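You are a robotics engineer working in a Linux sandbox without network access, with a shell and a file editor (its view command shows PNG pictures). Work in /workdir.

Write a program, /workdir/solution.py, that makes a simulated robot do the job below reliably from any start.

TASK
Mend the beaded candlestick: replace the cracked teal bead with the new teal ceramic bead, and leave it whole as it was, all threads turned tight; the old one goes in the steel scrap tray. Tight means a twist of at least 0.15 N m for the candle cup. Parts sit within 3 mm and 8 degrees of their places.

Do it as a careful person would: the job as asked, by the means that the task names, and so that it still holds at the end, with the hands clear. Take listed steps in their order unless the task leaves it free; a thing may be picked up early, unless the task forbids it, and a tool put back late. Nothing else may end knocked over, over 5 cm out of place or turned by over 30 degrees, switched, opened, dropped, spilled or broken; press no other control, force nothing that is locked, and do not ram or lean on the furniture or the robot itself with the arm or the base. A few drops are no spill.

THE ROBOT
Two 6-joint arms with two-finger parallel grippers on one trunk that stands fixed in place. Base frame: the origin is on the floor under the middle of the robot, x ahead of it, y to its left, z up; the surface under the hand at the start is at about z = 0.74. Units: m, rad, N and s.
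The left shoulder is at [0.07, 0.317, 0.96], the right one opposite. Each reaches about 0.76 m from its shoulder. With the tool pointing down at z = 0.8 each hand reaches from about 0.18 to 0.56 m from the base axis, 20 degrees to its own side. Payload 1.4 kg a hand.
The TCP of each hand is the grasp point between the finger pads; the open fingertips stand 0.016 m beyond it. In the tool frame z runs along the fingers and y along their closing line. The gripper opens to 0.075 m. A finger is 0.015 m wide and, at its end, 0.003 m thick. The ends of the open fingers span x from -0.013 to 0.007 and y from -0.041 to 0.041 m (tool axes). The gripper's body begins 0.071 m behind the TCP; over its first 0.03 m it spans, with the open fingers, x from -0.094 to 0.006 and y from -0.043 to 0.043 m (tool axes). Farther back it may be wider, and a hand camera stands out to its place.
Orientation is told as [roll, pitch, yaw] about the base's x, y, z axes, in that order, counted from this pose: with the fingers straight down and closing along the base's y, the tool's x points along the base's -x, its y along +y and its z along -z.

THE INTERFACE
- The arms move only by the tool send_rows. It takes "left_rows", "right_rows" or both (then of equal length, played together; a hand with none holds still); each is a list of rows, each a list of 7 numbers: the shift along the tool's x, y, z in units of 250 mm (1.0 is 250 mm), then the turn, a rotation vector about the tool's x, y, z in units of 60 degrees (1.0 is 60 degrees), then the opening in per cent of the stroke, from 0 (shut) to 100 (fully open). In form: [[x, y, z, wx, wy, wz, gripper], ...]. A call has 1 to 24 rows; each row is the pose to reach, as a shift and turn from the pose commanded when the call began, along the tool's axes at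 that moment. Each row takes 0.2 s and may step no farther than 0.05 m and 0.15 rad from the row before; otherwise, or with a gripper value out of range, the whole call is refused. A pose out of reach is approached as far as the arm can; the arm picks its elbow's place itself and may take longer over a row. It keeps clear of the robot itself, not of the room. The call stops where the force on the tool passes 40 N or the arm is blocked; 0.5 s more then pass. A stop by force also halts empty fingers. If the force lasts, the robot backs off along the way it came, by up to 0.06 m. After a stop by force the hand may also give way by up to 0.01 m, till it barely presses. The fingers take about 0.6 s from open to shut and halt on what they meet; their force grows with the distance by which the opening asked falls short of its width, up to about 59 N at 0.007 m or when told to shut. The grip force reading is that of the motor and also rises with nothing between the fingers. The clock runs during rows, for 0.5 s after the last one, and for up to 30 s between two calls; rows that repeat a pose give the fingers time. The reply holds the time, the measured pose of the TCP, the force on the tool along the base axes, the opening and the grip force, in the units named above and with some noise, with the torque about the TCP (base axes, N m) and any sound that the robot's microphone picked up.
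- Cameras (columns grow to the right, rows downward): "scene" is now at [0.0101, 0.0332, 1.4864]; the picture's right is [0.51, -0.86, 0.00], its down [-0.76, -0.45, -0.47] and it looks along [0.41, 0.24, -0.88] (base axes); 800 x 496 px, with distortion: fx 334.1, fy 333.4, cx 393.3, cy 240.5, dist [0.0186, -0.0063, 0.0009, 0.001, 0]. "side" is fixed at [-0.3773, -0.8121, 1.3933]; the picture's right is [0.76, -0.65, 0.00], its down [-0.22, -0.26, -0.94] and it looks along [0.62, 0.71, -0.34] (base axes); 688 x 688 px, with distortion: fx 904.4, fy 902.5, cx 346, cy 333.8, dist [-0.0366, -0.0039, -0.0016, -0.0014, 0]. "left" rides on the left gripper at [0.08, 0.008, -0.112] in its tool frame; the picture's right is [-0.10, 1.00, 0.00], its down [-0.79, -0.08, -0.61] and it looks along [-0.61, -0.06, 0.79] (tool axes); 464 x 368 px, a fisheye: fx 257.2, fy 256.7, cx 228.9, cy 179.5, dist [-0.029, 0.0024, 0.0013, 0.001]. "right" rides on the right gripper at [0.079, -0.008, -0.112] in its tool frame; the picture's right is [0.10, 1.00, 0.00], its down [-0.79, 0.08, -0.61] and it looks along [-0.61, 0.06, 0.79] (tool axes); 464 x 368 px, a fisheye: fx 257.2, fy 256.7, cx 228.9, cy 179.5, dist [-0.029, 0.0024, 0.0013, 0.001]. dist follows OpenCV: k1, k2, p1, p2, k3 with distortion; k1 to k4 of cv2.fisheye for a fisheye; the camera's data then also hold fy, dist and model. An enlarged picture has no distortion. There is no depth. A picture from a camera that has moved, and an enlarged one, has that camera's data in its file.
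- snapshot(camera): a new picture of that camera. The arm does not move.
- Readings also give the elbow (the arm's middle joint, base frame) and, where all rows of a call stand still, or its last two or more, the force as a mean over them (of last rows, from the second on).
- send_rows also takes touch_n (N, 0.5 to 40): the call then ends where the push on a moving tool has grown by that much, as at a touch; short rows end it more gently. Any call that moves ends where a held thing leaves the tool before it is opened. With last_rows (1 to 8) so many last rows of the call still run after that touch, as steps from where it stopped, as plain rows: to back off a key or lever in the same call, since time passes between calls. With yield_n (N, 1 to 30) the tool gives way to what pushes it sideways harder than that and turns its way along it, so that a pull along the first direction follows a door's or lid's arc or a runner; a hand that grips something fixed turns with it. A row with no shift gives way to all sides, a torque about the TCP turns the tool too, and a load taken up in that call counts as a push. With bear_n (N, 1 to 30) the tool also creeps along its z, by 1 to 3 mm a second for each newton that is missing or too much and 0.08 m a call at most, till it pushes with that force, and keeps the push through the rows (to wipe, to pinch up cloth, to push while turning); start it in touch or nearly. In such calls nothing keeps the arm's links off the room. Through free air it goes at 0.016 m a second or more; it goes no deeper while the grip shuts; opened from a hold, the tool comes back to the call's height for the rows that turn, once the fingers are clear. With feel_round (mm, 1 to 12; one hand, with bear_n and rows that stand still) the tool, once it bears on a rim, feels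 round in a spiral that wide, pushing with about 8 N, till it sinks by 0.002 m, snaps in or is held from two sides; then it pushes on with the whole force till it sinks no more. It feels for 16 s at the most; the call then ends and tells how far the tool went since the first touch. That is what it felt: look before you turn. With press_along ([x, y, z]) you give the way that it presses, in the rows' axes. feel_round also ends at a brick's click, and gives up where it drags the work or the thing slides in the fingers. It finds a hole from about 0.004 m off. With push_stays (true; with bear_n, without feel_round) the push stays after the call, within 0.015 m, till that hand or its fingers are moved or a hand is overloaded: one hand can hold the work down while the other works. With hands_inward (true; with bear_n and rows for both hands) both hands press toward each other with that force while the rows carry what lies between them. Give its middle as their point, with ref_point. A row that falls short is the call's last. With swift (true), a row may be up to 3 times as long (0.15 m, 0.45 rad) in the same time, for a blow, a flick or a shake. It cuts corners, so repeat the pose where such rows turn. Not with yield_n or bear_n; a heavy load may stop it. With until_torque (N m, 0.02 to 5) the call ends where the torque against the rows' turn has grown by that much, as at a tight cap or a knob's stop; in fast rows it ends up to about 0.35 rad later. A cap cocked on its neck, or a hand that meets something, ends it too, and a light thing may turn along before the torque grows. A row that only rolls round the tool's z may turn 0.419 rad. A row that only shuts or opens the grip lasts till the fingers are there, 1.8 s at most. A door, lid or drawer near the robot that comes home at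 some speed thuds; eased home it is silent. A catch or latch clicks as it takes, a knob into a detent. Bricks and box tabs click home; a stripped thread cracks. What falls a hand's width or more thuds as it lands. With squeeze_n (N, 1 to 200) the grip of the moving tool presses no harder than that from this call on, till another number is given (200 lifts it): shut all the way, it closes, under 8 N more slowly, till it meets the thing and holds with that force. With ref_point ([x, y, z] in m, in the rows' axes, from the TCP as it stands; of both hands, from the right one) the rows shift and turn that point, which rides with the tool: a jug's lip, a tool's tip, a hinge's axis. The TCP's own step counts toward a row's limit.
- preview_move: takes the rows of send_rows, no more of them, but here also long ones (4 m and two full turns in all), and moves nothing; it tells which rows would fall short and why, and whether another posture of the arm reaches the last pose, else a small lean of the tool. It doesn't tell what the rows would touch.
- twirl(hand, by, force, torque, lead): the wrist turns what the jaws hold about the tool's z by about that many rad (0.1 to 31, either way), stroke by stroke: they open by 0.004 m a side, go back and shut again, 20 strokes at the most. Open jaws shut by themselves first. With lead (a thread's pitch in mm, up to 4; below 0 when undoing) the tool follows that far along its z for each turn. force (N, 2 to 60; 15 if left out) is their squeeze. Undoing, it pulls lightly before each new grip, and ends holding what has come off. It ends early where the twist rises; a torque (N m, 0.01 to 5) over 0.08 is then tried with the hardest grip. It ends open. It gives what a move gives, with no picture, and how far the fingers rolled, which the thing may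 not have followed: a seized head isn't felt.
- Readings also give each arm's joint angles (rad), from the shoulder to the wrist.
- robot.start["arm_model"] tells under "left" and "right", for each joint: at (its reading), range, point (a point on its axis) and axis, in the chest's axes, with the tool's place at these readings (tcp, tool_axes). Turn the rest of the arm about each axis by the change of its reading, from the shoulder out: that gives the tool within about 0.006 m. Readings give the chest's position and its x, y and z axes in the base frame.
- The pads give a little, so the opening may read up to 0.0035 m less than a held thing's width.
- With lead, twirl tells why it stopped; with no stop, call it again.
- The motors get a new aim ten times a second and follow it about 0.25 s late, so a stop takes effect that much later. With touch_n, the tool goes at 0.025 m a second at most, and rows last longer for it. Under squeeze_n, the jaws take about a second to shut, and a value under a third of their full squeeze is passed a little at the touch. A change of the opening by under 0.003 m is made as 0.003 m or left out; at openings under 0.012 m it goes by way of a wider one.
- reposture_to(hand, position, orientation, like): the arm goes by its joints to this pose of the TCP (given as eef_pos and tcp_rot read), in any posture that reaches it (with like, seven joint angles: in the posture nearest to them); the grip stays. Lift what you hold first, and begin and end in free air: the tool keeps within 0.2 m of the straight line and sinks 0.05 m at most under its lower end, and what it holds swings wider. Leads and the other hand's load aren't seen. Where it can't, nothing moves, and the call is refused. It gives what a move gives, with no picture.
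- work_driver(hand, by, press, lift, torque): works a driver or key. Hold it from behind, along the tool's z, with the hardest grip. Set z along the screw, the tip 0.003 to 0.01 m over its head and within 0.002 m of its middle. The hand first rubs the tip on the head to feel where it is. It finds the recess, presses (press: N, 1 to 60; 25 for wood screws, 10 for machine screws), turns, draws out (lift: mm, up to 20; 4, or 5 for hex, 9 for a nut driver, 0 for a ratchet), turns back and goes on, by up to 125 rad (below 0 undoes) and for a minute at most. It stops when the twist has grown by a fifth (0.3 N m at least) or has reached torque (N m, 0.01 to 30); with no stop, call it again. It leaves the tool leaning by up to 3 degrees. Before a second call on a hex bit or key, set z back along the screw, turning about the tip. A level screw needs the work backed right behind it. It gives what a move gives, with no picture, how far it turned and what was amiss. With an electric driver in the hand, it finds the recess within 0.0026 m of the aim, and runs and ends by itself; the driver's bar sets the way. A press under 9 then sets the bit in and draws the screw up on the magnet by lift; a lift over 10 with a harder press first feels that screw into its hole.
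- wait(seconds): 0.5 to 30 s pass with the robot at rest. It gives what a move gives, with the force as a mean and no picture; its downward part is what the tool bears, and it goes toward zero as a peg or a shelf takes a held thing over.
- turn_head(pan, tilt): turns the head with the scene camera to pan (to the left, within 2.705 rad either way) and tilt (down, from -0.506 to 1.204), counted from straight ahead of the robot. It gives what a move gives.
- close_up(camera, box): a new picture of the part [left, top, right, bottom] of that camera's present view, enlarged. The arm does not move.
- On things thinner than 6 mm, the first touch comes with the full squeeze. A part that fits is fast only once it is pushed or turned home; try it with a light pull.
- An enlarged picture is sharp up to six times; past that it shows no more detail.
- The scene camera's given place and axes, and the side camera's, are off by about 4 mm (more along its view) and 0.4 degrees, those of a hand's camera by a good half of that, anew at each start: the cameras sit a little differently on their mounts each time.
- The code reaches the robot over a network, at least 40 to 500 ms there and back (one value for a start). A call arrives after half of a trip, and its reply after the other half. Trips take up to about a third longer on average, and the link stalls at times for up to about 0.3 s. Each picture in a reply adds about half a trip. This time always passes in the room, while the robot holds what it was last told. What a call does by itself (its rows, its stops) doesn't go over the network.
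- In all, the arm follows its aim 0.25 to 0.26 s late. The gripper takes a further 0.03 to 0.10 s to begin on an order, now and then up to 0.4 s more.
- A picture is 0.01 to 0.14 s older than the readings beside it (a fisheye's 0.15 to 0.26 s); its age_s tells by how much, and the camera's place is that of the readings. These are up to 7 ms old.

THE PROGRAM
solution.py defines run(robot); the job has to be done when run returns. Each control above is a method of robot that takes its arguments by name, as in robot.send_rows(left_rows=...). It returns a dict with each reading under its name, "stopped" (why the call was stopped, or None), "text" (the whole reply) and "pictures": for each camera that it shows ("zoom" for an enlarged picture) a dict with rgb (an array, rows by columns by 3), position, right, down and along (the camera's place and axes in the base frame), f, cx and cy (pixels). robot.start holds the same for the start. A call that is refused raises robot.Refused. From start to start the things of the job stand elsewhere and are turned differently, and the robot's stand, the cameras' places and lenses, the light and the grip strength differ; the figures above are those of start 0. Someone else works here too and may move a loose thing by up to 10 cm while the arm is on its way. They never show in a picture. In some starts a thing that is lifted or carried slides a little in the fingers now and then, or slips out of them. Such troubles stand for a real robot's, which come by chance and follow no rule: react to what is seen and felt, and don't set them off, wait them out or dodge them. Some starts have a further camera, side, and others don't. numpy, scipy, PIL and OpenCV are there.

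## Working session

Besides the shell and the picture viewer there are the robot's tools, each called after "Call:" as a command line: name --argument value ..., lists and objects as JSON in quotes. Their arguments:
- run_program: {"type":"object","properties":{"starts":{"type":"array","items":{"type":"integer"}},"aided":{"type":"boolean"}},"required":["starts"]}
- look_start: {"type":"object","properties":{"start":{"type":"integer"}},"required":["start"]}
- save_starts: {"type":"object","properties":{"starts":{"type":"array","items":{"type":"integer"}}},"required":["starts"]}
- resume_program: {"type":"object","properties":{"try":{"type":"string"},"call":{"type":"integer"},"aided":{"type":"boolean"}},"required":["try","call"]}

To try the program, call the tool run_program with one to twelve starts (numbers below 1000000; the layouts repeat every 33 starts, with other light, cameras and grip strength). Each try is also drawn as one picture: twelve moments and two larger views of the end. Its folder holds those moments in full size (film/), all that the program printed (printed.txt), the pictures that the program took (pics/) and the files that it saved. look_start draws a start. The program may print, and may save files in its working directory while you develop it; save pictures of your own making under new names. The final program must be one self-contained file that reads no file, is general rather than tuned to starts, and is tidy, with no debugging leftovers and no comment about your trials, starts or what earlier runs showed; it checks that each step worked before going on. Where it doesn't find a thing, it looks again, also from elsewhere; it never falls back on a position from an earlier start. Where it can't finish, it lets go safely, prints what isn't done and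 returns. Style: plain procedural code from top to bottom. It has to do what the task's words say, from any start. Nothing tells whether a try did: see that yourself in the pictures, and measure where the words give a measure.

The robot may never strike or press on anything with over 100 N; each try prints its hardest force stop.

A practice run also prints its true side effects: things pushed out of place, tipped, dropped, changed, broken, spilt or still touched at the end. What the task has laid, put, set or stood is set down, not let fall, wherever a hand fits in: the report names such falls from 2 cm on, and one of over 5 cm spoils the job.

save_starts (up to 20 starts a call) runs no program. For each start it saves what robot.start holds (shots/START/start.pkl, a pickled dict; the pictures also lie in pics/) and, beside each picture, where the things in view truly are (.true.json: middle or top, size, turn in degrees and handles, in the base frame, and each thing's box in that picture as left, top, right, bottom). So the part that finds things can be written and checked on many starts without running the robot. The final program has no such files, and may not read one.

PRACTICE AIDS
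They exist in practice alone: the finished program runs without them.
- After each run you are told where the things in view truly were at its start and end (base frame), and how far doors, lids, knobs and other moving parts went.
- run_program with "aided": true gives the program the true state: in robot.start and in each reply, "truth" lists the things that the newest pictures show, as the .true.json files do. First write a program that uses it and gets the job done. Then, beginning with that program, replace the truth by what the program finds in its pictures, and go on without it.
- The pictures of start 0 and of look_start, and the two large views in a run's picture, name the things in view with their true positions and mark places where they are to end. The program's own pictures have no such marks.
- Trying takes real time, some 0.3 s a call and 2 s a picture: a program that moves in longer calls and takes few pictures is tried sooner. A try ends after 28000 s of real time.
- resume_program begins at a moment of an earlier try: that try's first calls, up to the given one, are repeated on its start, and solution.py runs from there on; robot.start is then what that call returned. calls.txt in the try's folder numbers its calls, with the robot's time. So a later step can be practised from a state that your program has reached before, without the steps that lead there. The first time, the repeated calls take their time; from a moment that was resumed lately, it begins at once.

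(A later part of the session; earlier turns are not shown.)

```bash
cd /workdir; cat dev/src/1_head.py dev/src/2_vision.py
```

```text
"""Mend the beaded candlestick: swap its cracked teal bead for the new one and screw the cup tight.

The head camera maps the bench. The hand cameras place each part exactly, by fitting its known
outline to the edges in an enlarged picture. Lengths are in m, except in the outlines (mm).
"""
import time
from types import SimpleNamespace

import cv2
import numpy as np
from scipy.spatial.transform import Rotation
import sys; sys.path.insert(0, '/workdir/dev'); import dbg  #DEV

MM = 0.001
UP = np.array([0.0, 0.0, 1.0])
FINGERS_DOWN = np.diag([-1.0, 1.0, -1.0])
JOINTS = [0, 1, 3, 4, 5, 6]   # the readings that belong to real joints
STROKE = 0.075                # of the gripper
FINGERTIP = 0.0155            # beyond the TCP
PALM = 0.0615                 # free depth behind the TCP

FOOT_TOP = 0.022
ROD_TOP = 0.154
THREAD_START = 0.149          # height of the cup's base where it takes the thread
PITCH = 0.001
TRAY = np.array([0.13, 0.11, 0.02])
BROKEN = ["blue", "spacer", "old", "spacer", "red", "white", "cup"]
MENDED = ["blue", "spacer", "new", "spacer", "red", "white", "cup"]

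WORK_RADIUS = 0.395           # within this, an upright hand reaches over the rod
CRUISE = 0.21                 # height of the TCP over the table that clears the candlestick
LOW = 0.085                   # the same where nothing tall is in the way
HOVER = 0.06                  # of the hand over the place where it grips
TWISTS = (0.0, 0.4, -0.4, 0.8, -0.8, 1.2, -1.2, 1.55, -1.55)   # wrist rolls to choose from
LEANS = (0.0, 0.15, 0.3, 0.45, 0.6)                            # outward leans of the fingers
SWINGS = LEANS + (-0.15, -0.3, -0.45, -0.6)
HALF_TWIST = 1.8              # wrist roll to either side in a screwing stroke
BEAD_SQUEEZE = 40             # N
CUP_SQUEEZE = 50              # N
TIGHT = 0.45                  # N m as read, which includes the wrist's friction
STANDING = 0.35               # a part tilted by less than this stands on its end
MOST_STEPS = 60
MOST_MISHAPS = 12

CELL = 0.0025
GRID = np.dstack(np.meshgrid(np.arange(0.15, 0.85, CELL), np.arange(-0.7, 0.75, CELL), indexing="ij"))
CIRCLE = np.stack([f(np.linspace(0, 2 * np.pi, 96, endpoint=False)) for f in (np.cos, np.sin)], 1)


class Mishap(Exception):
    """A step failed in a way that a new look and another try may mend."""


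class Stuck(Exception):
    """The job cannot go on."""


# ---------------------------------------------------------------- shapes
# A shape has solids (profiles of radius and height, turned about z), rings (radius, height),
# lines (3-D polylines) and hiders (solids that only cover the rest).

def bead(colour, radius, height, side, end, tip, rings=()):
    """A barrel-shaped bead; tip is how high above its base the fingertips take it."""
    a = np.linspace(-np.pi / 2, np.pi / 2, 25)
    profile = np.c_[radius * np.abs(np.cos(a)) ** (2 / side),
                    height / 2 * (1 + np.sign(a) * np.abs(np.sin(a)) ** (2 / end))]
    return SimpleNamespace(colour=colour, width=2 * radius * MM, radius=radius * MM, height=height * MM,
                           waist=height / 2 * MM, tip=tip * MM, solids=[profile * MM],
                           rings=[np.array(ring) * MM for ring in rings])


PARTS = {
    "blue": bead("blue", 19.7, 25, 6.4, 2.2, 4),
    "spacer": bead("brass", 13.4, 12, 4.0, 2.7, 2, rings=[(4.8, 11.9), (4.8, 0.1)]),
    "old": bead("teal", 21.6, 31, 6.2, 2.7, 8),
    "new": bead("teal", 21.6, 31, 6.2, 2.7, 12),
    "red": bead("red", 17.6, 23, 6.5, 2.35, 3.5),
    "white": bead("white", 14.08, 18, 5.2, 3.6, 2.5),
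    "cup": SimpleNamespace(
        colour="brass", width=29.5 * MM, radius=23.5 * MM, height=38 * MM, waist=12 * MM, tip=17.5 * MM,
        solids=[np.array(p) * MM for p in ([(8.9, 0), (8.9, 12)], [(21.8, 10.5), (23.5, 13)],
                                           [(14.4, 10.5), (14.4, 37)], [(15.5, 36), (15.5, 38)])],
        rings=[np.array((10.9, 38)) * MM]),
}
FOOT = [np.array(p) * MM for p in ([(49.95, 1.5), (49.95, 8)], [(43, 11.2), (39.8, 13.5), (18, 18.1)],
                                   [(18, 18.1), (14, 22)])]
ROD = np.array([(2.5, 22), (2.5, 153), (1.6, 154)]) * MM


def seat(stack):
    """Height over the table at which the next part would sit on this stack."""
    return FOOT_TOP + sum(PARTS[name].height for name in stack)


def raised(solids, height):
    return [s + [0, height] for s in solids]


def part_shape(name):
    return {"solids": PARTS[name].solids, "rings": PARTS[name].rings}


def stick_shape(stack, with_beads=False):
    """The candlestick. Its beads have play on the rod, so for exact work they only hide things."""
    beads = [s for i, name in enumerate(stack) if name != "cup"
             for s in raised(PARTS[name].solids, seat(stack[:i]))]
    shape = {"solids": FOOT + [ROD], "rings": []}
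    if "cup" in stack:
        shape = {"solids": FOOT + raised(PARTS["cup"].solids, seat(stack[:-1])),
                 "rings": raised(PARTS["cup"].rings, seat(stack[:-1]))}
    if with_beads:
        return {**shape, "solids": shape["solids"] + beads}
    return {**shape, "hiders": [s + [1.5 * MM, 0] for s in beads]}


def finger_shape(gap):
    """The edges of both fingertips that the hand's camera sees, in the tool frame."""
    y = gap / 2 / MM
    edges = ([(x, y, z) for x, z in ((5.7, 15.6), (-3, 15.7), (-5.1, 15), (-8, 12), (-11, 8.6), (-17.8, 0.9))],
             [(6.7, y + 2.95, 13.8), (6.7, y + 7, -9)], [(6.7, y + 1.3, 15.3), (6.7, y + 2.3, 15.2)])
    return {"lines": [np.array(edge) * [MM, side * MM, MM] for side in (-1, 1) for edge in edges]}


def surface(profile, circle=CIRCLE):
    """Points all over the solid that a profile sweeps."""
    heights = np.repeat(profile[:, None, 1:], len(circle), 1)
    return np.concatenate([profile[:, None, :1] * circle, heights], 2).reshape(-1, 3)


def extent(shape, place, axes=np.eye(3)):
    points = [surface(s, CIRCLE[::6]) for s in shape.get("solids", [])] + shape.get("lines", [])
    return np.concatenate(points) @ axes.T + place


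def tilt_of(name, axis):
    """How far a part with this axis is from standing. A bead stands on either end."""
    return np.arccos(np.clip(axis[2] if name == "cup" else abs(axis[2]), -1, 1))


def resting_axes(name):
    """The ways in which a part may rest on the table: standing, lying, and for the cup also askew or upturned."""
    tilts, headings = ((0.68, 1.85), 12) if name == "cup" else ((np.pi / 2,), 6)
    ends = [np.eye(3), FINGERS_DOWN] if name == "cup" else [np.eye(3)]
    return ends + [turn(UP * k * np.pi / 6) @ turn([0, tilt, 0]) for tilt in tilts for k in range(headings)]


def base_place(name, spot, axes):
    """Where the base of a part is that rests with these axes, its waist over a spot of the table."""
    offset = -axes[:, 2] * PARTS[name].waist
    return spot + offset - UP * extent(part_shape(name), offset, axes)[:, 2].min()


def spot_of(name, found):
    """The spot of the table under the waist of a part that rests where it was found."""
    return found.place - base_place(name, np.zeros(3), found.axes)


def width_across(name, part_axes, tool):
    """How wide a part is between the fingers: at its usual grip if it stands, else over all."""
    if tilt_of(name, part_axes[:, 2]) < STANDING:
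        return PARTS[name].width
    return np.ptp(extent(part_shape(name), np.zeros(3), part_axes) @ tool[:, 1])


# ---------------------------------------------------------------- rotations

def turn(vector):
    return cv2.Rodrigues(np.asarray(vector, float))[0]


def turn_of(axes):
    return Rotation.from_matrix(axes).as_rotvec()


def facing(yaw, lean=0.0):
    """Tool axes with the fingers down, leaning out by lean toward the heading yaw."""
    return turn(UP * yaw) @ FINGERS_DOWN @ turn([0, -lean, 0])


def yaw_and_lean(axes):
    yaw = np.arctan2(-axes[0, 1], axes[1, 1])
    return yaw, np.arctan2(axes[:2, 2] @ [np.cos(yaw), np.sin(yaw)], -axes[2, 2])


def apart(a, b):
    """Distance along the table."""
    return np.linalg.norm((np.asarray(a)[..., :2] - np.asarray(b)[..., :2]), axis=-1)


# ---------------------------------------------------------------- pictures

def camera_axes(pic):
    return np.array([pic["right"], pic["down"], pic["along"]], float)


def project(pic, points):
    x = (np.asarray(points, float) - pic["position"]) @ camera_axes(pic).T
    if pic.get("model") == "fisheye":
        r = np.hypot(x[..., 0], x[..., 1]) + 1e-12
        angle = np.arctan2(r, x[..., 2])
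        u = x[..., :2] * (angle * np.polyval([*pic["dist"][::-1], 1], angle ** 2) / r)[..., None]
    else:
        u = x[..., :2] / np.maximum(x[..., 2:], 1e-3)
        if "dist" in pic:
            k1, k2, p1, p2, k3 = pic["dist"]
            a, b, r2 = u[..., 0], u[..., 1], (u ** 2).sum(-1)
            gain = np.polyval([k3, k2, k1, 1], np.minimum(r2, 4))
            u = np.stack([a * gain + 2 * p1 * a * b + p2 * (r2 + 2 * a * a),
                          b * gain + p1 * (r2 + 2 * b * b) + 2 * p2 * a * b], -1)
    return u * [pic["f"], pic.get("fy", pic["f"])] + [pic["cx"], pic["cy"]]


def sample(image, pixels):
    pixels = pixels.astype(np.float32)
    return cv2.remap(image, pixels[..., 0], pixels[..., 1], cv2.INTER_LINEAR)


def tints(rgb):
    """Log ratios of blue to green and of green to red, and the brightness."""
    r, g, b = np.moveaxis(np.asarray(rgb, np.float32) + 4, -1, 0)
    return np.log(b / g), np.log(g / r), r + g + b


def has_colour(rgb, colour):
    blue, green, light = tints(rgb)
    return {"teal": (green > 0.25) & (blue < 0.25),
            "blue": (green > -0.3) & (blue > 0.3),
            "red": (green < -0.65) & (blue > -0.45),
            "white": (np.abs(green) < 0.3) & (np.abs(blue + 0.1) < 0.3) & (light > 200),
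            "brass": (green > -0.75) & (green < 0.05) & (blue < -0.55)}[colour]


def in_view(pic, points):
    """Which points lie inside the picture, and not behind the hand that carries the camera."""
    pixels = project(pic, points)
    seen = ((pixels > 3) & (pixels < np.array(pic["rgb"].shape[1::-1]) - 4)).all(1)
    if "hand" in pic:
        tcp, axes, gap = pic["hand"]
        eye, ends = (pic["position"] - tcp) @ axes / MM, (points - tcp) @ axes / MM
        ray = ends - eye
        across = np.where(np.abs(ray[:, 1]) < 1e-6, 1e-6, ray[:, 1])
        for depth in (-0.7, 1.5, 4, 7, 11, 15):
            share = (np.sign(across) * (gap / 2 / MM + depth) - eye[1]) / across
            x, _, z = (eye + ray * share[:, None]).T
            seen &= ~((share < 1) & (x < 8) & (z < 17) & (x - z > -21) & (depth < 4.5 + 0.18 * (15.5 - z)))
        seen &= eye[0] + ray[:, 0] * (-PALM / MM - eye[2]) / np.maximum(ray[:, 2], 1e-6) > 8
    return seen


def covered(points, eye, solids):
    """Which points (in the shape's frame) lie behind its solids."""
    way = eye - points
    way /= np.linalg.norm(way, axis=1)[:, None]
    steps = np.r_[np.arange(1, 30, 1.0), np.arange(30, 170, 2.0)] * MM
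    trail = points[:, None] + way[:, None] * steps[:, None]
    radius, hidden = np.hypot(trail[..., 0], trail[..., 1]), np.zeros(len(points), bool)
    for s in solids:
        hidden |= (radius < np.interp(trail[..., 2], s[:, 1], s[:, 0], left=0, right=0) - 0.25 * MM).any(1)
    return hidden


def space_out(points, pixels, spacing):
    """Points evenly spaced along a polyline in the picture, with the line's normals there."""
    edges = np.diff(pixels, axis=0)
    lengths = np.linalg.norm(edges, axis=1) + 1e-9
    run_up = np.r_[0, np.cumsum(lengths)]
    at = np.arange(min(spacing, run_up[-1]) / 2, run_up[-1] - 1e-3, max(spacing, run_up[-1] / 200))
    i = np.searchsorted(run_up, at, side="right") - 1
    share = ((at - run_up[i]) / lengths[i])[:, None]
    return points[i] * (1 - share) + points[i + 1] * share, np.c_[edges[i, 1], -edges[i, 0]] / lengths[i, None]


def outline(pic, shape, place, axes):
    """The visible outline: points (as offsets from place) and their normals in the picture."""
    pieces = []
    for profile in shape.get("solids", []) + [ring[None] for ring in shape.get("rings", [])]:
        points = surface(profile)
        pixels = project(pic, points @ axes.T + place)
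        hull = cv2.convexHull(pixels.astype(np.float32), returnPoints=False)[:, 0]
        hull = np.r_[hull, hull[0]]
        pieces.append(space_out(points[hull], pixels[hull], 4))
    for line in shape.get("lines", []):
        pieces.append(space_out(line, project(pic, line @ axes.T + place), 2))
    points, normals = map(np.concatenate, zip(*pieces))
    hidden = covered(points, (pic["position"] - place) @ axes, shape.get("solids", []) + shape.get("hiders", []))
    return points[~hidden] @ axes.T, normals[~hidden]


def gradients(pic, blur):
    if blur not in pic:
        lab = cv2.GaussianBlur(cv2.cvtColor(pic["rgb"].astype(np.float32) / 255, cv2.COLOR_RGB2Lab), (0, 0), blur)
        pic[blur] = [cv2.Sobel(lab, cv2.CV_32F, dx, 1 - dx, scale=1 / 8) for dx in (1, 0)]
    return pic[blur]


def best_shift(pic, pixels, normals, reach):
    """The shift, up to reach pixels, that lays an outline best on edges of the same direction."""
    gx, gy = gradients(pic, 1.5)
    xx, yy, xy = (gx * gx).sum(-1), (gy * gy).sum(-1), (gx * gy).sum(-1)
    field = cv2.GaussianBlur(np.dstack([xx - yy, 2 * xy]) / (xx + yy + 1)[..., None], (0, 0), 2)
    (height, width), reach = xx.shape, int(reach)
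    field = np.pad(field, ((2 * reach,) * 2, (2 * reach,) * 2, (0, 0)))
    votes = np.zeros((2 * reach + 1,) * 2, np.float32)
    for (u, v), (a, b) in zip(np.round(pixels).astype(int), normals):
        if -reach <= u < width + reach and -reach <= v < height + reach:
            window = field[v + reach:v + 3 * reach + 1, u + reach:u + 3 * reach + 1]
            votes += window @ np.float32([a * a - b * b, 2 * a * b])
    return np.array(np.unravel_index(votes.argmax(), votes.shape))[::-1] - reach


def edge_offsets(pic, pixels, normals, spread):
    """For each outline point: how far along its normal the likeliest edge lies, and how sure that is."""
    steps = np.arange(-np.ceil(2.5 * spread) - 1, np.ceil(2.5 * spread) + 1.1, 0.5)
    probes = pixels[:, None] + normals[:, None] * steps[:, None]
    tangents = np.c_[-normals[:, 1], normals[:, 0]][:, None]
    gx, gy = (sum(sample(g, probes + k * tangents) for k in (-1.5, 0, 1.5)) / 3 for g in gradients(pic, 1.0))
    nx, ny = normals[:, None, None, 0], normals[:, None, None, 1]
    strength = np.sqrt(np.maximum(((gx * nx + gy * ny) ** 2 - 3 * (gy * nx - gx * ny) ** 2).sum(-1), 0))
    peaks = np.zeros(strength.shape, bool)
    peaks[:, 1:-1] = (strength[:, 1:-1] >= strength[:, :-2]) & (strength[:, 1:-1] > strength[:, 2:])
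    worth = peaks * strength / (strength + 1.5) * np.exp(-0.5 * (steps / spread) ** 2)
    i, j = np.arange(len(pixels)), np.clip(worth.argmax(1), 1, len(steps) - 2)
    before, top, after = strength[i, j - 1], strength[i, j], strength[i, j + 1]
    fine = np.clip(0.5 * (before - after) / np.minimum(before - 2 * top + after, -1e-6), -1, 1)
    return steps[j] + 0.5 * fine, worth[i, j]


def fit(pic, shape, place, axes=np.eye(3), reach=0.0, rise=0.02, tilt=0.004, spin=1e-4, spread=6.0):
    """Fit a shape to a picture, from a guess that is off by up to reach across the view.

    rise, tilt and spin say how far its height and its turn may differ from the guess.
    """
    place, guess, guess_axes = np.array(place, float), np.array(place, float), axes
    if reach:
        offsets, normals = outline(pic, shape, place, axes)
        middle = offsets.mean(0) + place
        scale = (middle - pic["position"]) @ pic["along"] / pic["f"]
        shift = best_shift(pic, project(pic, offsets + place), normals, min(reach / scale, 150))
        ray = middle + camera_axes(pic)[:2].T @ shift * scale - pic["position"]
        place += pic["position"] + ray * (middle[2] - pic["position"][2]) / ray[2] - middle
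    prior = np.diag(1 / np.array([0.05, 0.05, rise, tilt, tilt, spin]) ** 2)
    for sigma in np.geomspace(spread, 1.2, 8):
        offsets, normals = outline(pic, shape, place, axes)
        seen = in_view(pic, offsets + place)
        if seen.sum() < 12:
            return SimpleNamespace(place=place, axes=axes, score=0.0)
        offsets, normals = offsets[seen], normals[seen]
        pixels = project(pic, offsets + place)
        misses, worth = edge_offsets(pic, pixels, normals, sigma)
        motions = (*np.eye(3), *[np.cross(axis, offsets) for axis in axes.T])
        slopes = np.stack([((project(pic, offsets + place + 1e-5 * m) - pixels) * normals).sum(1) / 1e-5
                           for m in motions], 1)
        pull, step = prior @ np.r_[guess - place, turn_of(axes.T @ guess_axes)], np.zeros(6)
        for _ in range(4):
            weights = worth / (1 + ((misses - slopes @ step) / (0.6 * sigma)) ** 2) / (10 * sigma)
            step = np.linalg.solve(slopes.T @ (slopes * weights[:, None]) + prior,
                                   slopes.T @ (weights * misses) + pull)
        place, axes = place + step[:3], axes @ turn(step[3:])
    found = SimpleNamespace(place=place, axes=axes, score=worth.mean() * min(1, 2.5 * seen.mean()))
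    dbg.fitted(pic, shape, guess, guess_axes, found, pixels, worth, reach, rise, tilt)  #DEV
    return found


def colours_at(pic, found, profile):
    """The picture's colours on circles round a part's axis."""
    return sample(pic["rgb"], project(pic, surface(np.array(profile)) @ found.axes.T + found.place)[None])


def is_part(pic, name, found, least=0.4):
    """Whether the outline fits, and the body within it has the part's colour."""
    part = PARTS[name]
    body = colours_at(pic, found, [(0.35 * part.width, 0.7 * part.height), (0.25 * part.width, 0.35 * part.height)])
    dbg.log('   is', name, 'score %.2f colour %.2f' % (found.score, has_colour(body, part.colour).mean()))  #DEV
    return found.score > least and has_colour(body, part.colour).mean() > 0.45


def hole_contrast(pic, name, found):
    """How dark a bead is where its hole should be. Its outline alone may leave two axes open."""
    if name == "cup":
        return 0.0
    middle = PARTS[name].height / 2
    side = np.sign((pic["position"] - found.place) @ found.axes[:, 2] - middle)
    hole, face = (np.median(tints(colours_at(pic, found, [(radius, middle + side * (middle - depth))]))[2])
                  for radius, depth in ((1.5 * MM, 1.2 * MM), (7 * MM, 0.2 * MM)))
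    return np.clip(1 - hole / face, 0, 0.5)


def fit_resting(pic, name, spot, reach, rise, spread=6.0):
    """Fit a loose part in each way that it may rest near a spot. Returns the best fit, or None."""
    def merit(found):
        return found.score + 0.4 * hole_contrast(pic, name, found) + 0.03 * (tilt_of(name, found.axes[:, 2]) < STANDING)

    fits = [fit(pic, part_shape(name), base_place(name, spot, axes), axes, reach, rise,
                tilt=0.03 if abs(axes[2, 2]) > 0.99 else 0.2, spread=spread) for axes in resting_axes(name)]
    dbg.rested(name, fits, [hole_contrast(pic, name, f) for f in fits], [merit(f) for f in fits])  #DEV
    best = max(fits, key=merit)
    return best if is_part(pic, name, best) else None
```

```bash
cd /workdir; cat dev/src/3_arms.py
```

```text
# ---------------------------------------------------------------- the arms

def new_job(robot):
    job = SimpleNamespace(robot=robot, now=dict(robot.start), arms=[], table=0.74, stack=list(BROKEN),
                          stick=None, tray=None, bench=None, home=None, worker=None, cup_height=seat(BROKEN[:-1]),
                          loose={"new": None}, lying={}, lost=None, aim=None, shunned=[], moved_at=0.0,
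                          unsure=True, learnt=False, tight=False, done=False)
    chest = np.array(robot.start["chest position"])
    for name in ("left", "right"):
        model, pic = robot.start["arm_model"][name], robot.start["pictures"][name]
        arm = SimpleNamespace(
            job=job, name=name, zero=np.array(model["at"])[JOINTS], limits=np.array(model["range"])[JOINTS],
            points=np.array(model["point"])[JOINTS] + chest, joint_axes=np.array(model["axis"])[JOINTS],
            tcp=np.array(model["tcp"]) + chest, axes=Rotation.from_matrix(np.array(model["tool_axes"]).T).as_matrix(),
            lens={key: pic[key] for key in ("f", "fy", "cx", "cy", "dist", "model", "rgb")},
            offsets=np.zeros(6), mount=np.zeros(6), sightings=[], tips=None,
            gap=STROKE, held=None, grasp=None, width=None)
        _, tcp, axes = read_pose(arm)
        arm.eye = axes.T @ (pic["position"] - tcp)
        arm.eye_axes = Rotation.from_matrix(axes.T @ camera_axes(pic).T).as_matrix()
        job.arms.append(arm)
    return job


def call(job, control, **arguments):
    try:
        reply = getattr(job.robot, control)(**arguments)
    except job.robot.Refused as refusal:
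        raise Mishap(f"{control} was refused: {refusal}") from refusal
    job.now.update(reply)
    dbg.called(job, control, reply)  #DEV
    return reply


def reading(arm, what):
    return np.array(arm.job.now[f"{arm.name}_{what}"])


def read_pose(arm):
    axes = Rotation.from_euler("xyz", reading(arm, "tcp_rot")).as_matrix() @ FINGERS_DOWN
    return reading(arm, "joint angles")[JOINTS], reading(arm, "eef_pos"), axes


def chain(arm, angles):
    """The tool's place and axes at these joint angles, then the joints' places and axes."""
    spin, shift, points, axes = np.eye(3), np.zeros(3), np.zeros((6, 3)), np.zeros((6, 3))
    for i in range(6):
        points[i], axes[i] = spin @ arm.points[i] + shift, spin @ arm.joint_axes[i]
        joint = turn(arm.joint_axes[i] * (angles[i] - arm.zero[i]))
        shift, spin = shift + spin @ (arm.points[i] - joint @ arm.points[i]), spin @ joint
    return spin @ arm.tcp + shift, spin @ arm.axes, points, axes


def solve(arm, tcp, axes, angles):
    """Joint angles for a tool pose, or None."""
    angles = np.array(angles, float)
    for _ in range(30):
        place, tool, points, joint_axes = chain(arm, angles)
        miss = np.r_[tcp - place, 0.2 * cv2.Rodrigues(axes @ tool.T)[0][:, 0]]
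        if miss @ miss < 1e-10:
            return angles
        slopes = np.vstack([np.cross(joint_axes, place - points).T, 0.2 * joint_axes.T])
        step = np.linalg.solve(slopes.T @ slopes + 1e-5 * np.eye(6), slopes.T @ miss)
        angles += step * min(1, 0.4 / np.abs(step).max())
    return None


def polar(arm, point):
    """Bearing and distance of a point from the arm's own upright axis."""
    x, y = (np.asarray(point)[..., :2] - arm.points[0, :2]).T
    return np.arctan2(y, x), np.hypot(x, y)


def reaches(arm, tcp, axes):
    bearing = polar(arm, tcp)[0]
    angles = solve(arm, tcp, axes, [-bearing, 0.6, 1.6, 0.9, 1.57, yaw_and_lean(axes)[0] - bearing])
    return angles is not None and angles[2] > 0.5 and (
        np.abs(angles - arm.offsets - arm.limits.mean(1)) < np.ptp(arm.limits, axis=1) / 2 - 0.05).all()


def true_pose(arm, angles, tcp, axes, offsets):
    """A pose as read, corrected for the offsets of the joints."""
    read, true = chain(arm, angles), chain(arm, angles + offsets)
    return tcp + true[0] - read[0], true[1] @ read[1].T @ axes


def pose(arm):
    return true_pose(arm, *read_pose(arm), arm.offsets)


def eye_pose(arm, tcp, axes, mount):
    return tcp + axes @ (arm.eye + mount[:3]), axes @ turn(mount[3:]) @ arm.eye_axes


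def check_hold(arm, reply):
    """If the held part has left the fingers, open them and note where it was lost."""
    job, name = arm.job, arm.held
    if name and ("left the tool" in (reply["stopped"] or "") or reading(arm, "finger_gap") < 0.6 * arm.width):
        if name != "cup" or "cup" not in job.stack:
            job.lost, job.loose[name] = name, np.r_[pose(arm)[0][:2], job.table]
        release(arm, arm.width + 0.018)
        raise Mishap(f"the {name} part slipped out of the fingers")


def play(arm, path, gaps=None, **options):
    """Run through true poses, one to a row. Returns whether the call was stopped early."""
    gaps = gaps or [arm.gap] * len(path)
    for first in range(0, len(path), 24):
        angles, rows = read_pose(arm)[0] + arm.offsets, []
        for tcp, axes in [pose(arm)] + path[first:first + 24]:
            solved = solve(arm, tcp, axes, angles)
            angles = angles if solved is None else solved
            rows.append(true_pose(arm, angles, tcp, axes, -arm.offsets))
        start, tool = rows[0]
        rows = [[*(tool.T @ (tcp - start) / 0.25), *(turn_of(tool.T @ axes) / (np.pi / 3)), 100 * gap / STROKE]
                for (tcp, axes), gap in zip(rows[1:], gaps[first:])]
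        reply = call(arm.job, "send_rows", **{f"{arm.name}_rows": np.round(rows, 6).tolist()}, **options)
        arm.gap, arm.job.moved_at = gaps[first + len(rows) - 1], reply["t"]
        dbg.moved(arm, pose(arm), path[first + len(rows) - 1], reply, options)  #DEV
        check_hold(arm, reply)
        if "leant on" in reply["text"] and path[-1][0][2] < path[0][0][2] - 0.002:
            raise Mishap("the arm touched something on its way down")
        if reply["stopped"]:
            return True
        if np.linalg.norm(pose(arm)[0] - path[first + len(rows) - 1][0]) > 0.025:
            raise Mishap("the hand fell short of its aim")
    return False


def line(start, end, step=0.03, spin=0.12):
    """Poses along the straight way between two poses, without the first."""
    shift, twist = end[0] - start[0], turn_of(end[1] @ start[1].T)
    count = int(max(1, np.ceil(np.linalg.norm(shift) / step), np.ceil(np.linalg.norm(twist) / spin)))
    return [(start[0] + shift * k / count, turn(twist * k / count) @ start[1]) for k in range(1, count + 1)]


def move(arm, tcp, axes=None, step=0.03):
    now = pose(arm)
    if play(arm, line(now, (tcp, now[1] if axes is None else axes), step)):
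        raise Mishap("the hand was stopped on its way")


def settle(arm, tcp, axes, within=0.0012):
    """Move to a pose, and once more if the soft joints have left the hand short of it."""
    move(arm, tcp, axes, 0.02)
    if np.linalg.norm(pose(arm)[0] - tcp) > within:
        move(arm, tcp, axes)


def shut(arm, name, place, part_axes=np.eye(3)):
    """Grip the part whose base is at this place, and check that it is between the fingers."""
    squeeze, width = CUP_SQUEEZE if name == "cup" else BEAD_SQUEEZE, width_across(name, part_axes, pose(arm)[1])
    play(arm, [pose(arm)], [0.0], squeeze_n=squeeze)
    for _ in range(3):
        if reading(arm, "finger_force") < 0.5 * squeeze:
            play(arm, [pose(arm)] * 2)
    if abs(reading(arm, "finger_gap") + 0.0018 - width) > 0.005:
        release(arm, 2 * PARTS[name].radius + 0.018)
        raise Mishap(f"the fingers missed the {name} part")
    tcp, axes = pose(arm)
    arm.held, arm.width, arm.grasp = name, width, (axes.T @ (place - tcp), axes.T @ part_axes)


def release(arm, gap):
    arm.held = None
    play(arm, [pose(arm)] * 2, [min(gap, STROKE)] * 2)


def grip_point(place, tip, axes):
    """Where the TCP goes for the fingertips to take a part at the height tip over a place."""
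    return place + UP * (tip + 0.004 + 0.006 * np.linalg.norm(axes[:2, 2])) - axes[:, 2] * (FINGERTIP - 0.004)


def way_up(arm, tcp, axes, level=CRUISE):
    """The two corners of the way from a working pose up to a level: straight up, then inward."""
    top = max(tcp[2], arm.job.table + level)
    (bearing, distance), (yaw, lean) = polar(arm, tcp), yaw_and_lean(axes)
    inward = np.array([np.cos(bearing), np.sin(bearing)]) * max(0, distance - WORK_RADIUS - 0.01)
    return [(np.r_[tcp[:2], min(tcp[2] + HOVER, top)], axes), (np.r_[tcp[:2] - inward, top], facing(yaw, max(lean, 0)))]


def route(arm, start, goal, level):
    """The corners of the way up to a level, round the arm's own axis, and down to the goal."""
    (rise, leave), (sink, arrive) = way_up(arm, *start, level), way_up(arm, *goal, level)
    ends = np.array([[*polar(arm, tcp), tcp[2], *yaw_and_lean(axes)] for tcp, axes in (leave, arrive)])
    count = int(np.ceil(np.abs((ends[1] - ends[0]) / [0.085, 0.035, 0.035, 0.11, 0.08]).max())) + 1
    swing = [(np.r_[arm.points[0, :2] + distance * np.array([np.cos(bearing), np.sin(bearing)]), z], facing(yaw, lean))
             for bearing, distance, z, yaw, lean in np.linspace(*ends, count)]
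    return [rise if reaches(arm, *rise) else start, *swing, sink if reaches(arm, *sink) else goal, goal]


def travel(arm, tcp, axes, gap=None):
    """Go to a pose over everything on the bench. A held part goes gently, and low if that way is clear."""
    job, start = arm.job, pose(arm)
    job.aim, corners = (tcp, axes), route(arm, start, (tcp, axes), CRUISE)
    if arm.held and max(start[0][2], tcp[2]) < job.table + LOW + 0.03:
        low, columns = route(arm, start, (tcp, axes), LOW), obstacles(job)
        if all(clearance(job, columns, *corner, arm.width) > 0.02 for corner in low):
            corners = low
    path, last = [], start
    for corner in corners:
        if np.linalg.norm(corner[0] - last[0]) > 0.002 or np.abs(corner[1] - last[1]).max() > 0.01:
            path, last = path + line(last, corner, 0.022 if arm.held else 0.045, 0.14), corner
    path.append((tcp, axes))
    top = max(place[2] for place, _ in path)
    rising = min(k for k, (place, _) in enumerate(path) if place[2] > top - 0.002)
    gaps = [arm.gap if gap is None or k < min(rising, 8) else gap for k in range(len(path))]
    if play(arm, path, gaps):
        raise Mishap("the hand was stopped on its way")


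def tuck(arm):
    """Take the arm out to its own side, clear of the bench and of the head's view."""
    place = arm.points[0, :2] + [0.09, 0.23 * np.sign(arm.points[0, 1])]
    tcp = np.r_[place, arm.job.table + 0.26]
    if np.linalg.norm(pose(arm)[0] - tcp) > 0.03:
        travel(arm, tcp, facing(0.0))


def take_turn(arm):
    for other in arm.job.arms:
        if other is not arm:
            tuck(other)


# ---------------------------------------------------------------- looking from the hand

def hand_view(arm, pic):
    """A picture of the hand's camera, with the camera's true place."""
    tcp, axes = pose(arm)
    eye, eye_axes = eye_pose(arm, tcp, axes, arm.mount)
    return {**pic, "position": eye, "right": eye_axes[:, 0], "down": eye_axes[:, 1], "along": eye_axes[:, 2],
            "hand": (tcp, axes, reading(arm, "finger_gap"))}


def wait_till_still(job):
    """Pictures come late, so they show a moving arm for a moment after it has stopped."""
    time.sleep(max(0, job.moved_at + 0.45 - job.now["t"]))


def widened(points, margin):
    return np.concatenate([points + margin * np.r_[way, 0] for way in CIRCLE[::24]])


def zoom(job, camera, view, points, least):
    """An enlarged picture of these points, at least so many pixels of the whole view wide."""
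    wait_till_still(job)
    size = np.array(view["rgb"].shape[1::-1])
    pixels = project(view, points)
    low, high = pixels.min(0), pixels.max(0)
    side = int(np.clip((high - low).max() + 12, least, 300))
    left, top = np.clip((low + high - side) / 2, 0, size - side).astype(int).tolist()
    return dict(call(job, "close_up", camera=camera, box=[left, top, left + side, top + side])["pictures"]["zoom"])


def hand_zoom(arm, points, margin):
    return hand_view(arm, zoom(arm.job, arm.name, hand_view(arm, arm.lens), widened(points, margin), 78))


def find_fingertips(arm):
    """See where the hand's camera truly sits, from the fingertips in its picture."""
    tcp, axes = pose(arm)
    shape = finger_shape(reading(arm, "finger_gap"))
    pic = hand_zoom(arm, extent(shape, tcp, axes), 0.008)
    del pic["hand"]
    tips = fit(pic, shape, tcp, axes, reach=0.01, tilt=0.003, spin=0.003)
    dbg.log('tips', np.round(axes.T @ (tips.place - tcp) * 1000, 1), '%.2f' % tips.score)  #DEV
    if tips.score > 0.55:
        arm.tips = camera_axes(pic) @ (tips.place - pic["position"])
        calibrate(arm)


def calibrate(arm):
    """Find the joints' offsets and the camera's mounting that best explain what the camera has seen."""
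    def errors(x):
        offsets, mount, mark = x[:6], x[6:12], x[12:]
        misses = [offsets / np.radians([0.2, 0.4, 0.4, 2, 2, 2]), mount / ([0.003] * 3 + [0.004] * 3),
                  (mark - start[12:]) / [0.05, 0.05, 0.005]]
        if arm.tips is not None:
            eye, eye_axes = eye_pose(arm, np.zeros(3), np.eye(3), mount)
            misses.append((eye + eye_axes @ arm.tips) / 0.0003)
        for read, point, upright in arm.sightings:
            eye, eye_axes = eye_pose(arm, *true_pose(arm, *read, offsets), mount)
            misses += [(eye + eye_axes @ point - mark - 0.12 * UP) / 0.0006, (eye_axes @ upright)[:2] / 0.002]
        return np.concatenate(misses)

    x = start = np.r_[arm.offsets, arm.mount, arm.job.stick[:2], arm.job.table]
    for _ in range(3):
        misses = errors(x)
        slopes = np.stack([(errors(x + 1e-5 * way) - misses) / 1e-5 for way in np.eye(len(x))], 1)
        x = x - np.linalg.lstsq(slopes, misses, rcond=None)[0]
    arm.offsets, arm.mount = x[:6], x[6:12]
    dbg.log('calib', np.round(np.degrees(x[:6]), 2), np.round(x[6:9] * 1000, 1), np.round(np.degrees(x[9:12]), 2), np.round(x[12:] * 1000, 1), 'rms %.2f' % errors(x).std())  #DEV
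    return x[12:], errors(x).std()


def see_stick(arm, pic, reach=0.008, hiders=()):
    """The candlestick's place, from its foot and rod. A cup that is not at its seat only hides things."""
    job = arm.job
    shape = stick_shape([name for name in job.stack if name != "cup"])
    shape["hiders"] += list(hiders)
    found = fit(pic, shape, job.stick, reach=reach)
    dbg.log('   stick', np.round(found.place * 1000, 1), '%.2f' % found.score)  #DEV
    if found.score < 0.35:
        raise Mishap("the candlestick is not where it was")
    job.stick = found.place
    return found.place


def look_at_whole_stick(arm):
    """Find the candlestick with its cup on, even from a hand whose tilt is not yet known."""
    job = arm.job
    shape = stick_shape(job.stack, with_beads=True)
    pic = hand_zoom(arm, extent(shape, job.stick), 0.02)
    for slant in [(0, 0), *(0.055 * CIRCLE[::12]), *(0.1 * CIRCLE[6::12])]:
        found = fit(pic, shape, job.stick, turn([*slant, 0]), reach=0.03, tilt=0.06, spread=14)
        found = fit(pic, shape, found.place, found.axes, reach=0.005, tilt=0.06, spread=8)
        dbg.log('whole', np.round(found.place * 1000, 1), np.round(np.degrees(found.axes[:2, 2]), 2), '%.2f' % found.score)  #DEV
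        if found.score > 0.48:
            return pic, found
    raise Mishap("the candlestick is not where it was")


def see_held(arm, pic):
    """Find where the held part is now, as it may have slid in the fingers. Returns None if it is not seen."""
    tcp, axes = pose(arm)
    found = fit(pic, part_shape(arm.held), tcp + axes @ arm.grasp[0], axes @ arm.grasp[1], reach=0.012, tilt=0.08)
    dbg.log('   held', arm.held, np.round(axes.T @ (found.place - tcp) * 1000, 1), 'was', np.round(arm.grasp[0] * 1000, 1), 'tilt', np.round(np.degrees(found.axes[:2, 2]), 1))  #DEV
    if not is_part(pic, arm.held, found):
        return None
    arm.grasp = (axes.T @ (found.place - tcp), axes.T @ found.axes)
    return found


def held_extent(arm):
    tcp, axes = pose(arm)
    return extent(part_shape(arm.held), tcp + axes @ arm.grasp[0], axes @ arm.grasp[1])
```

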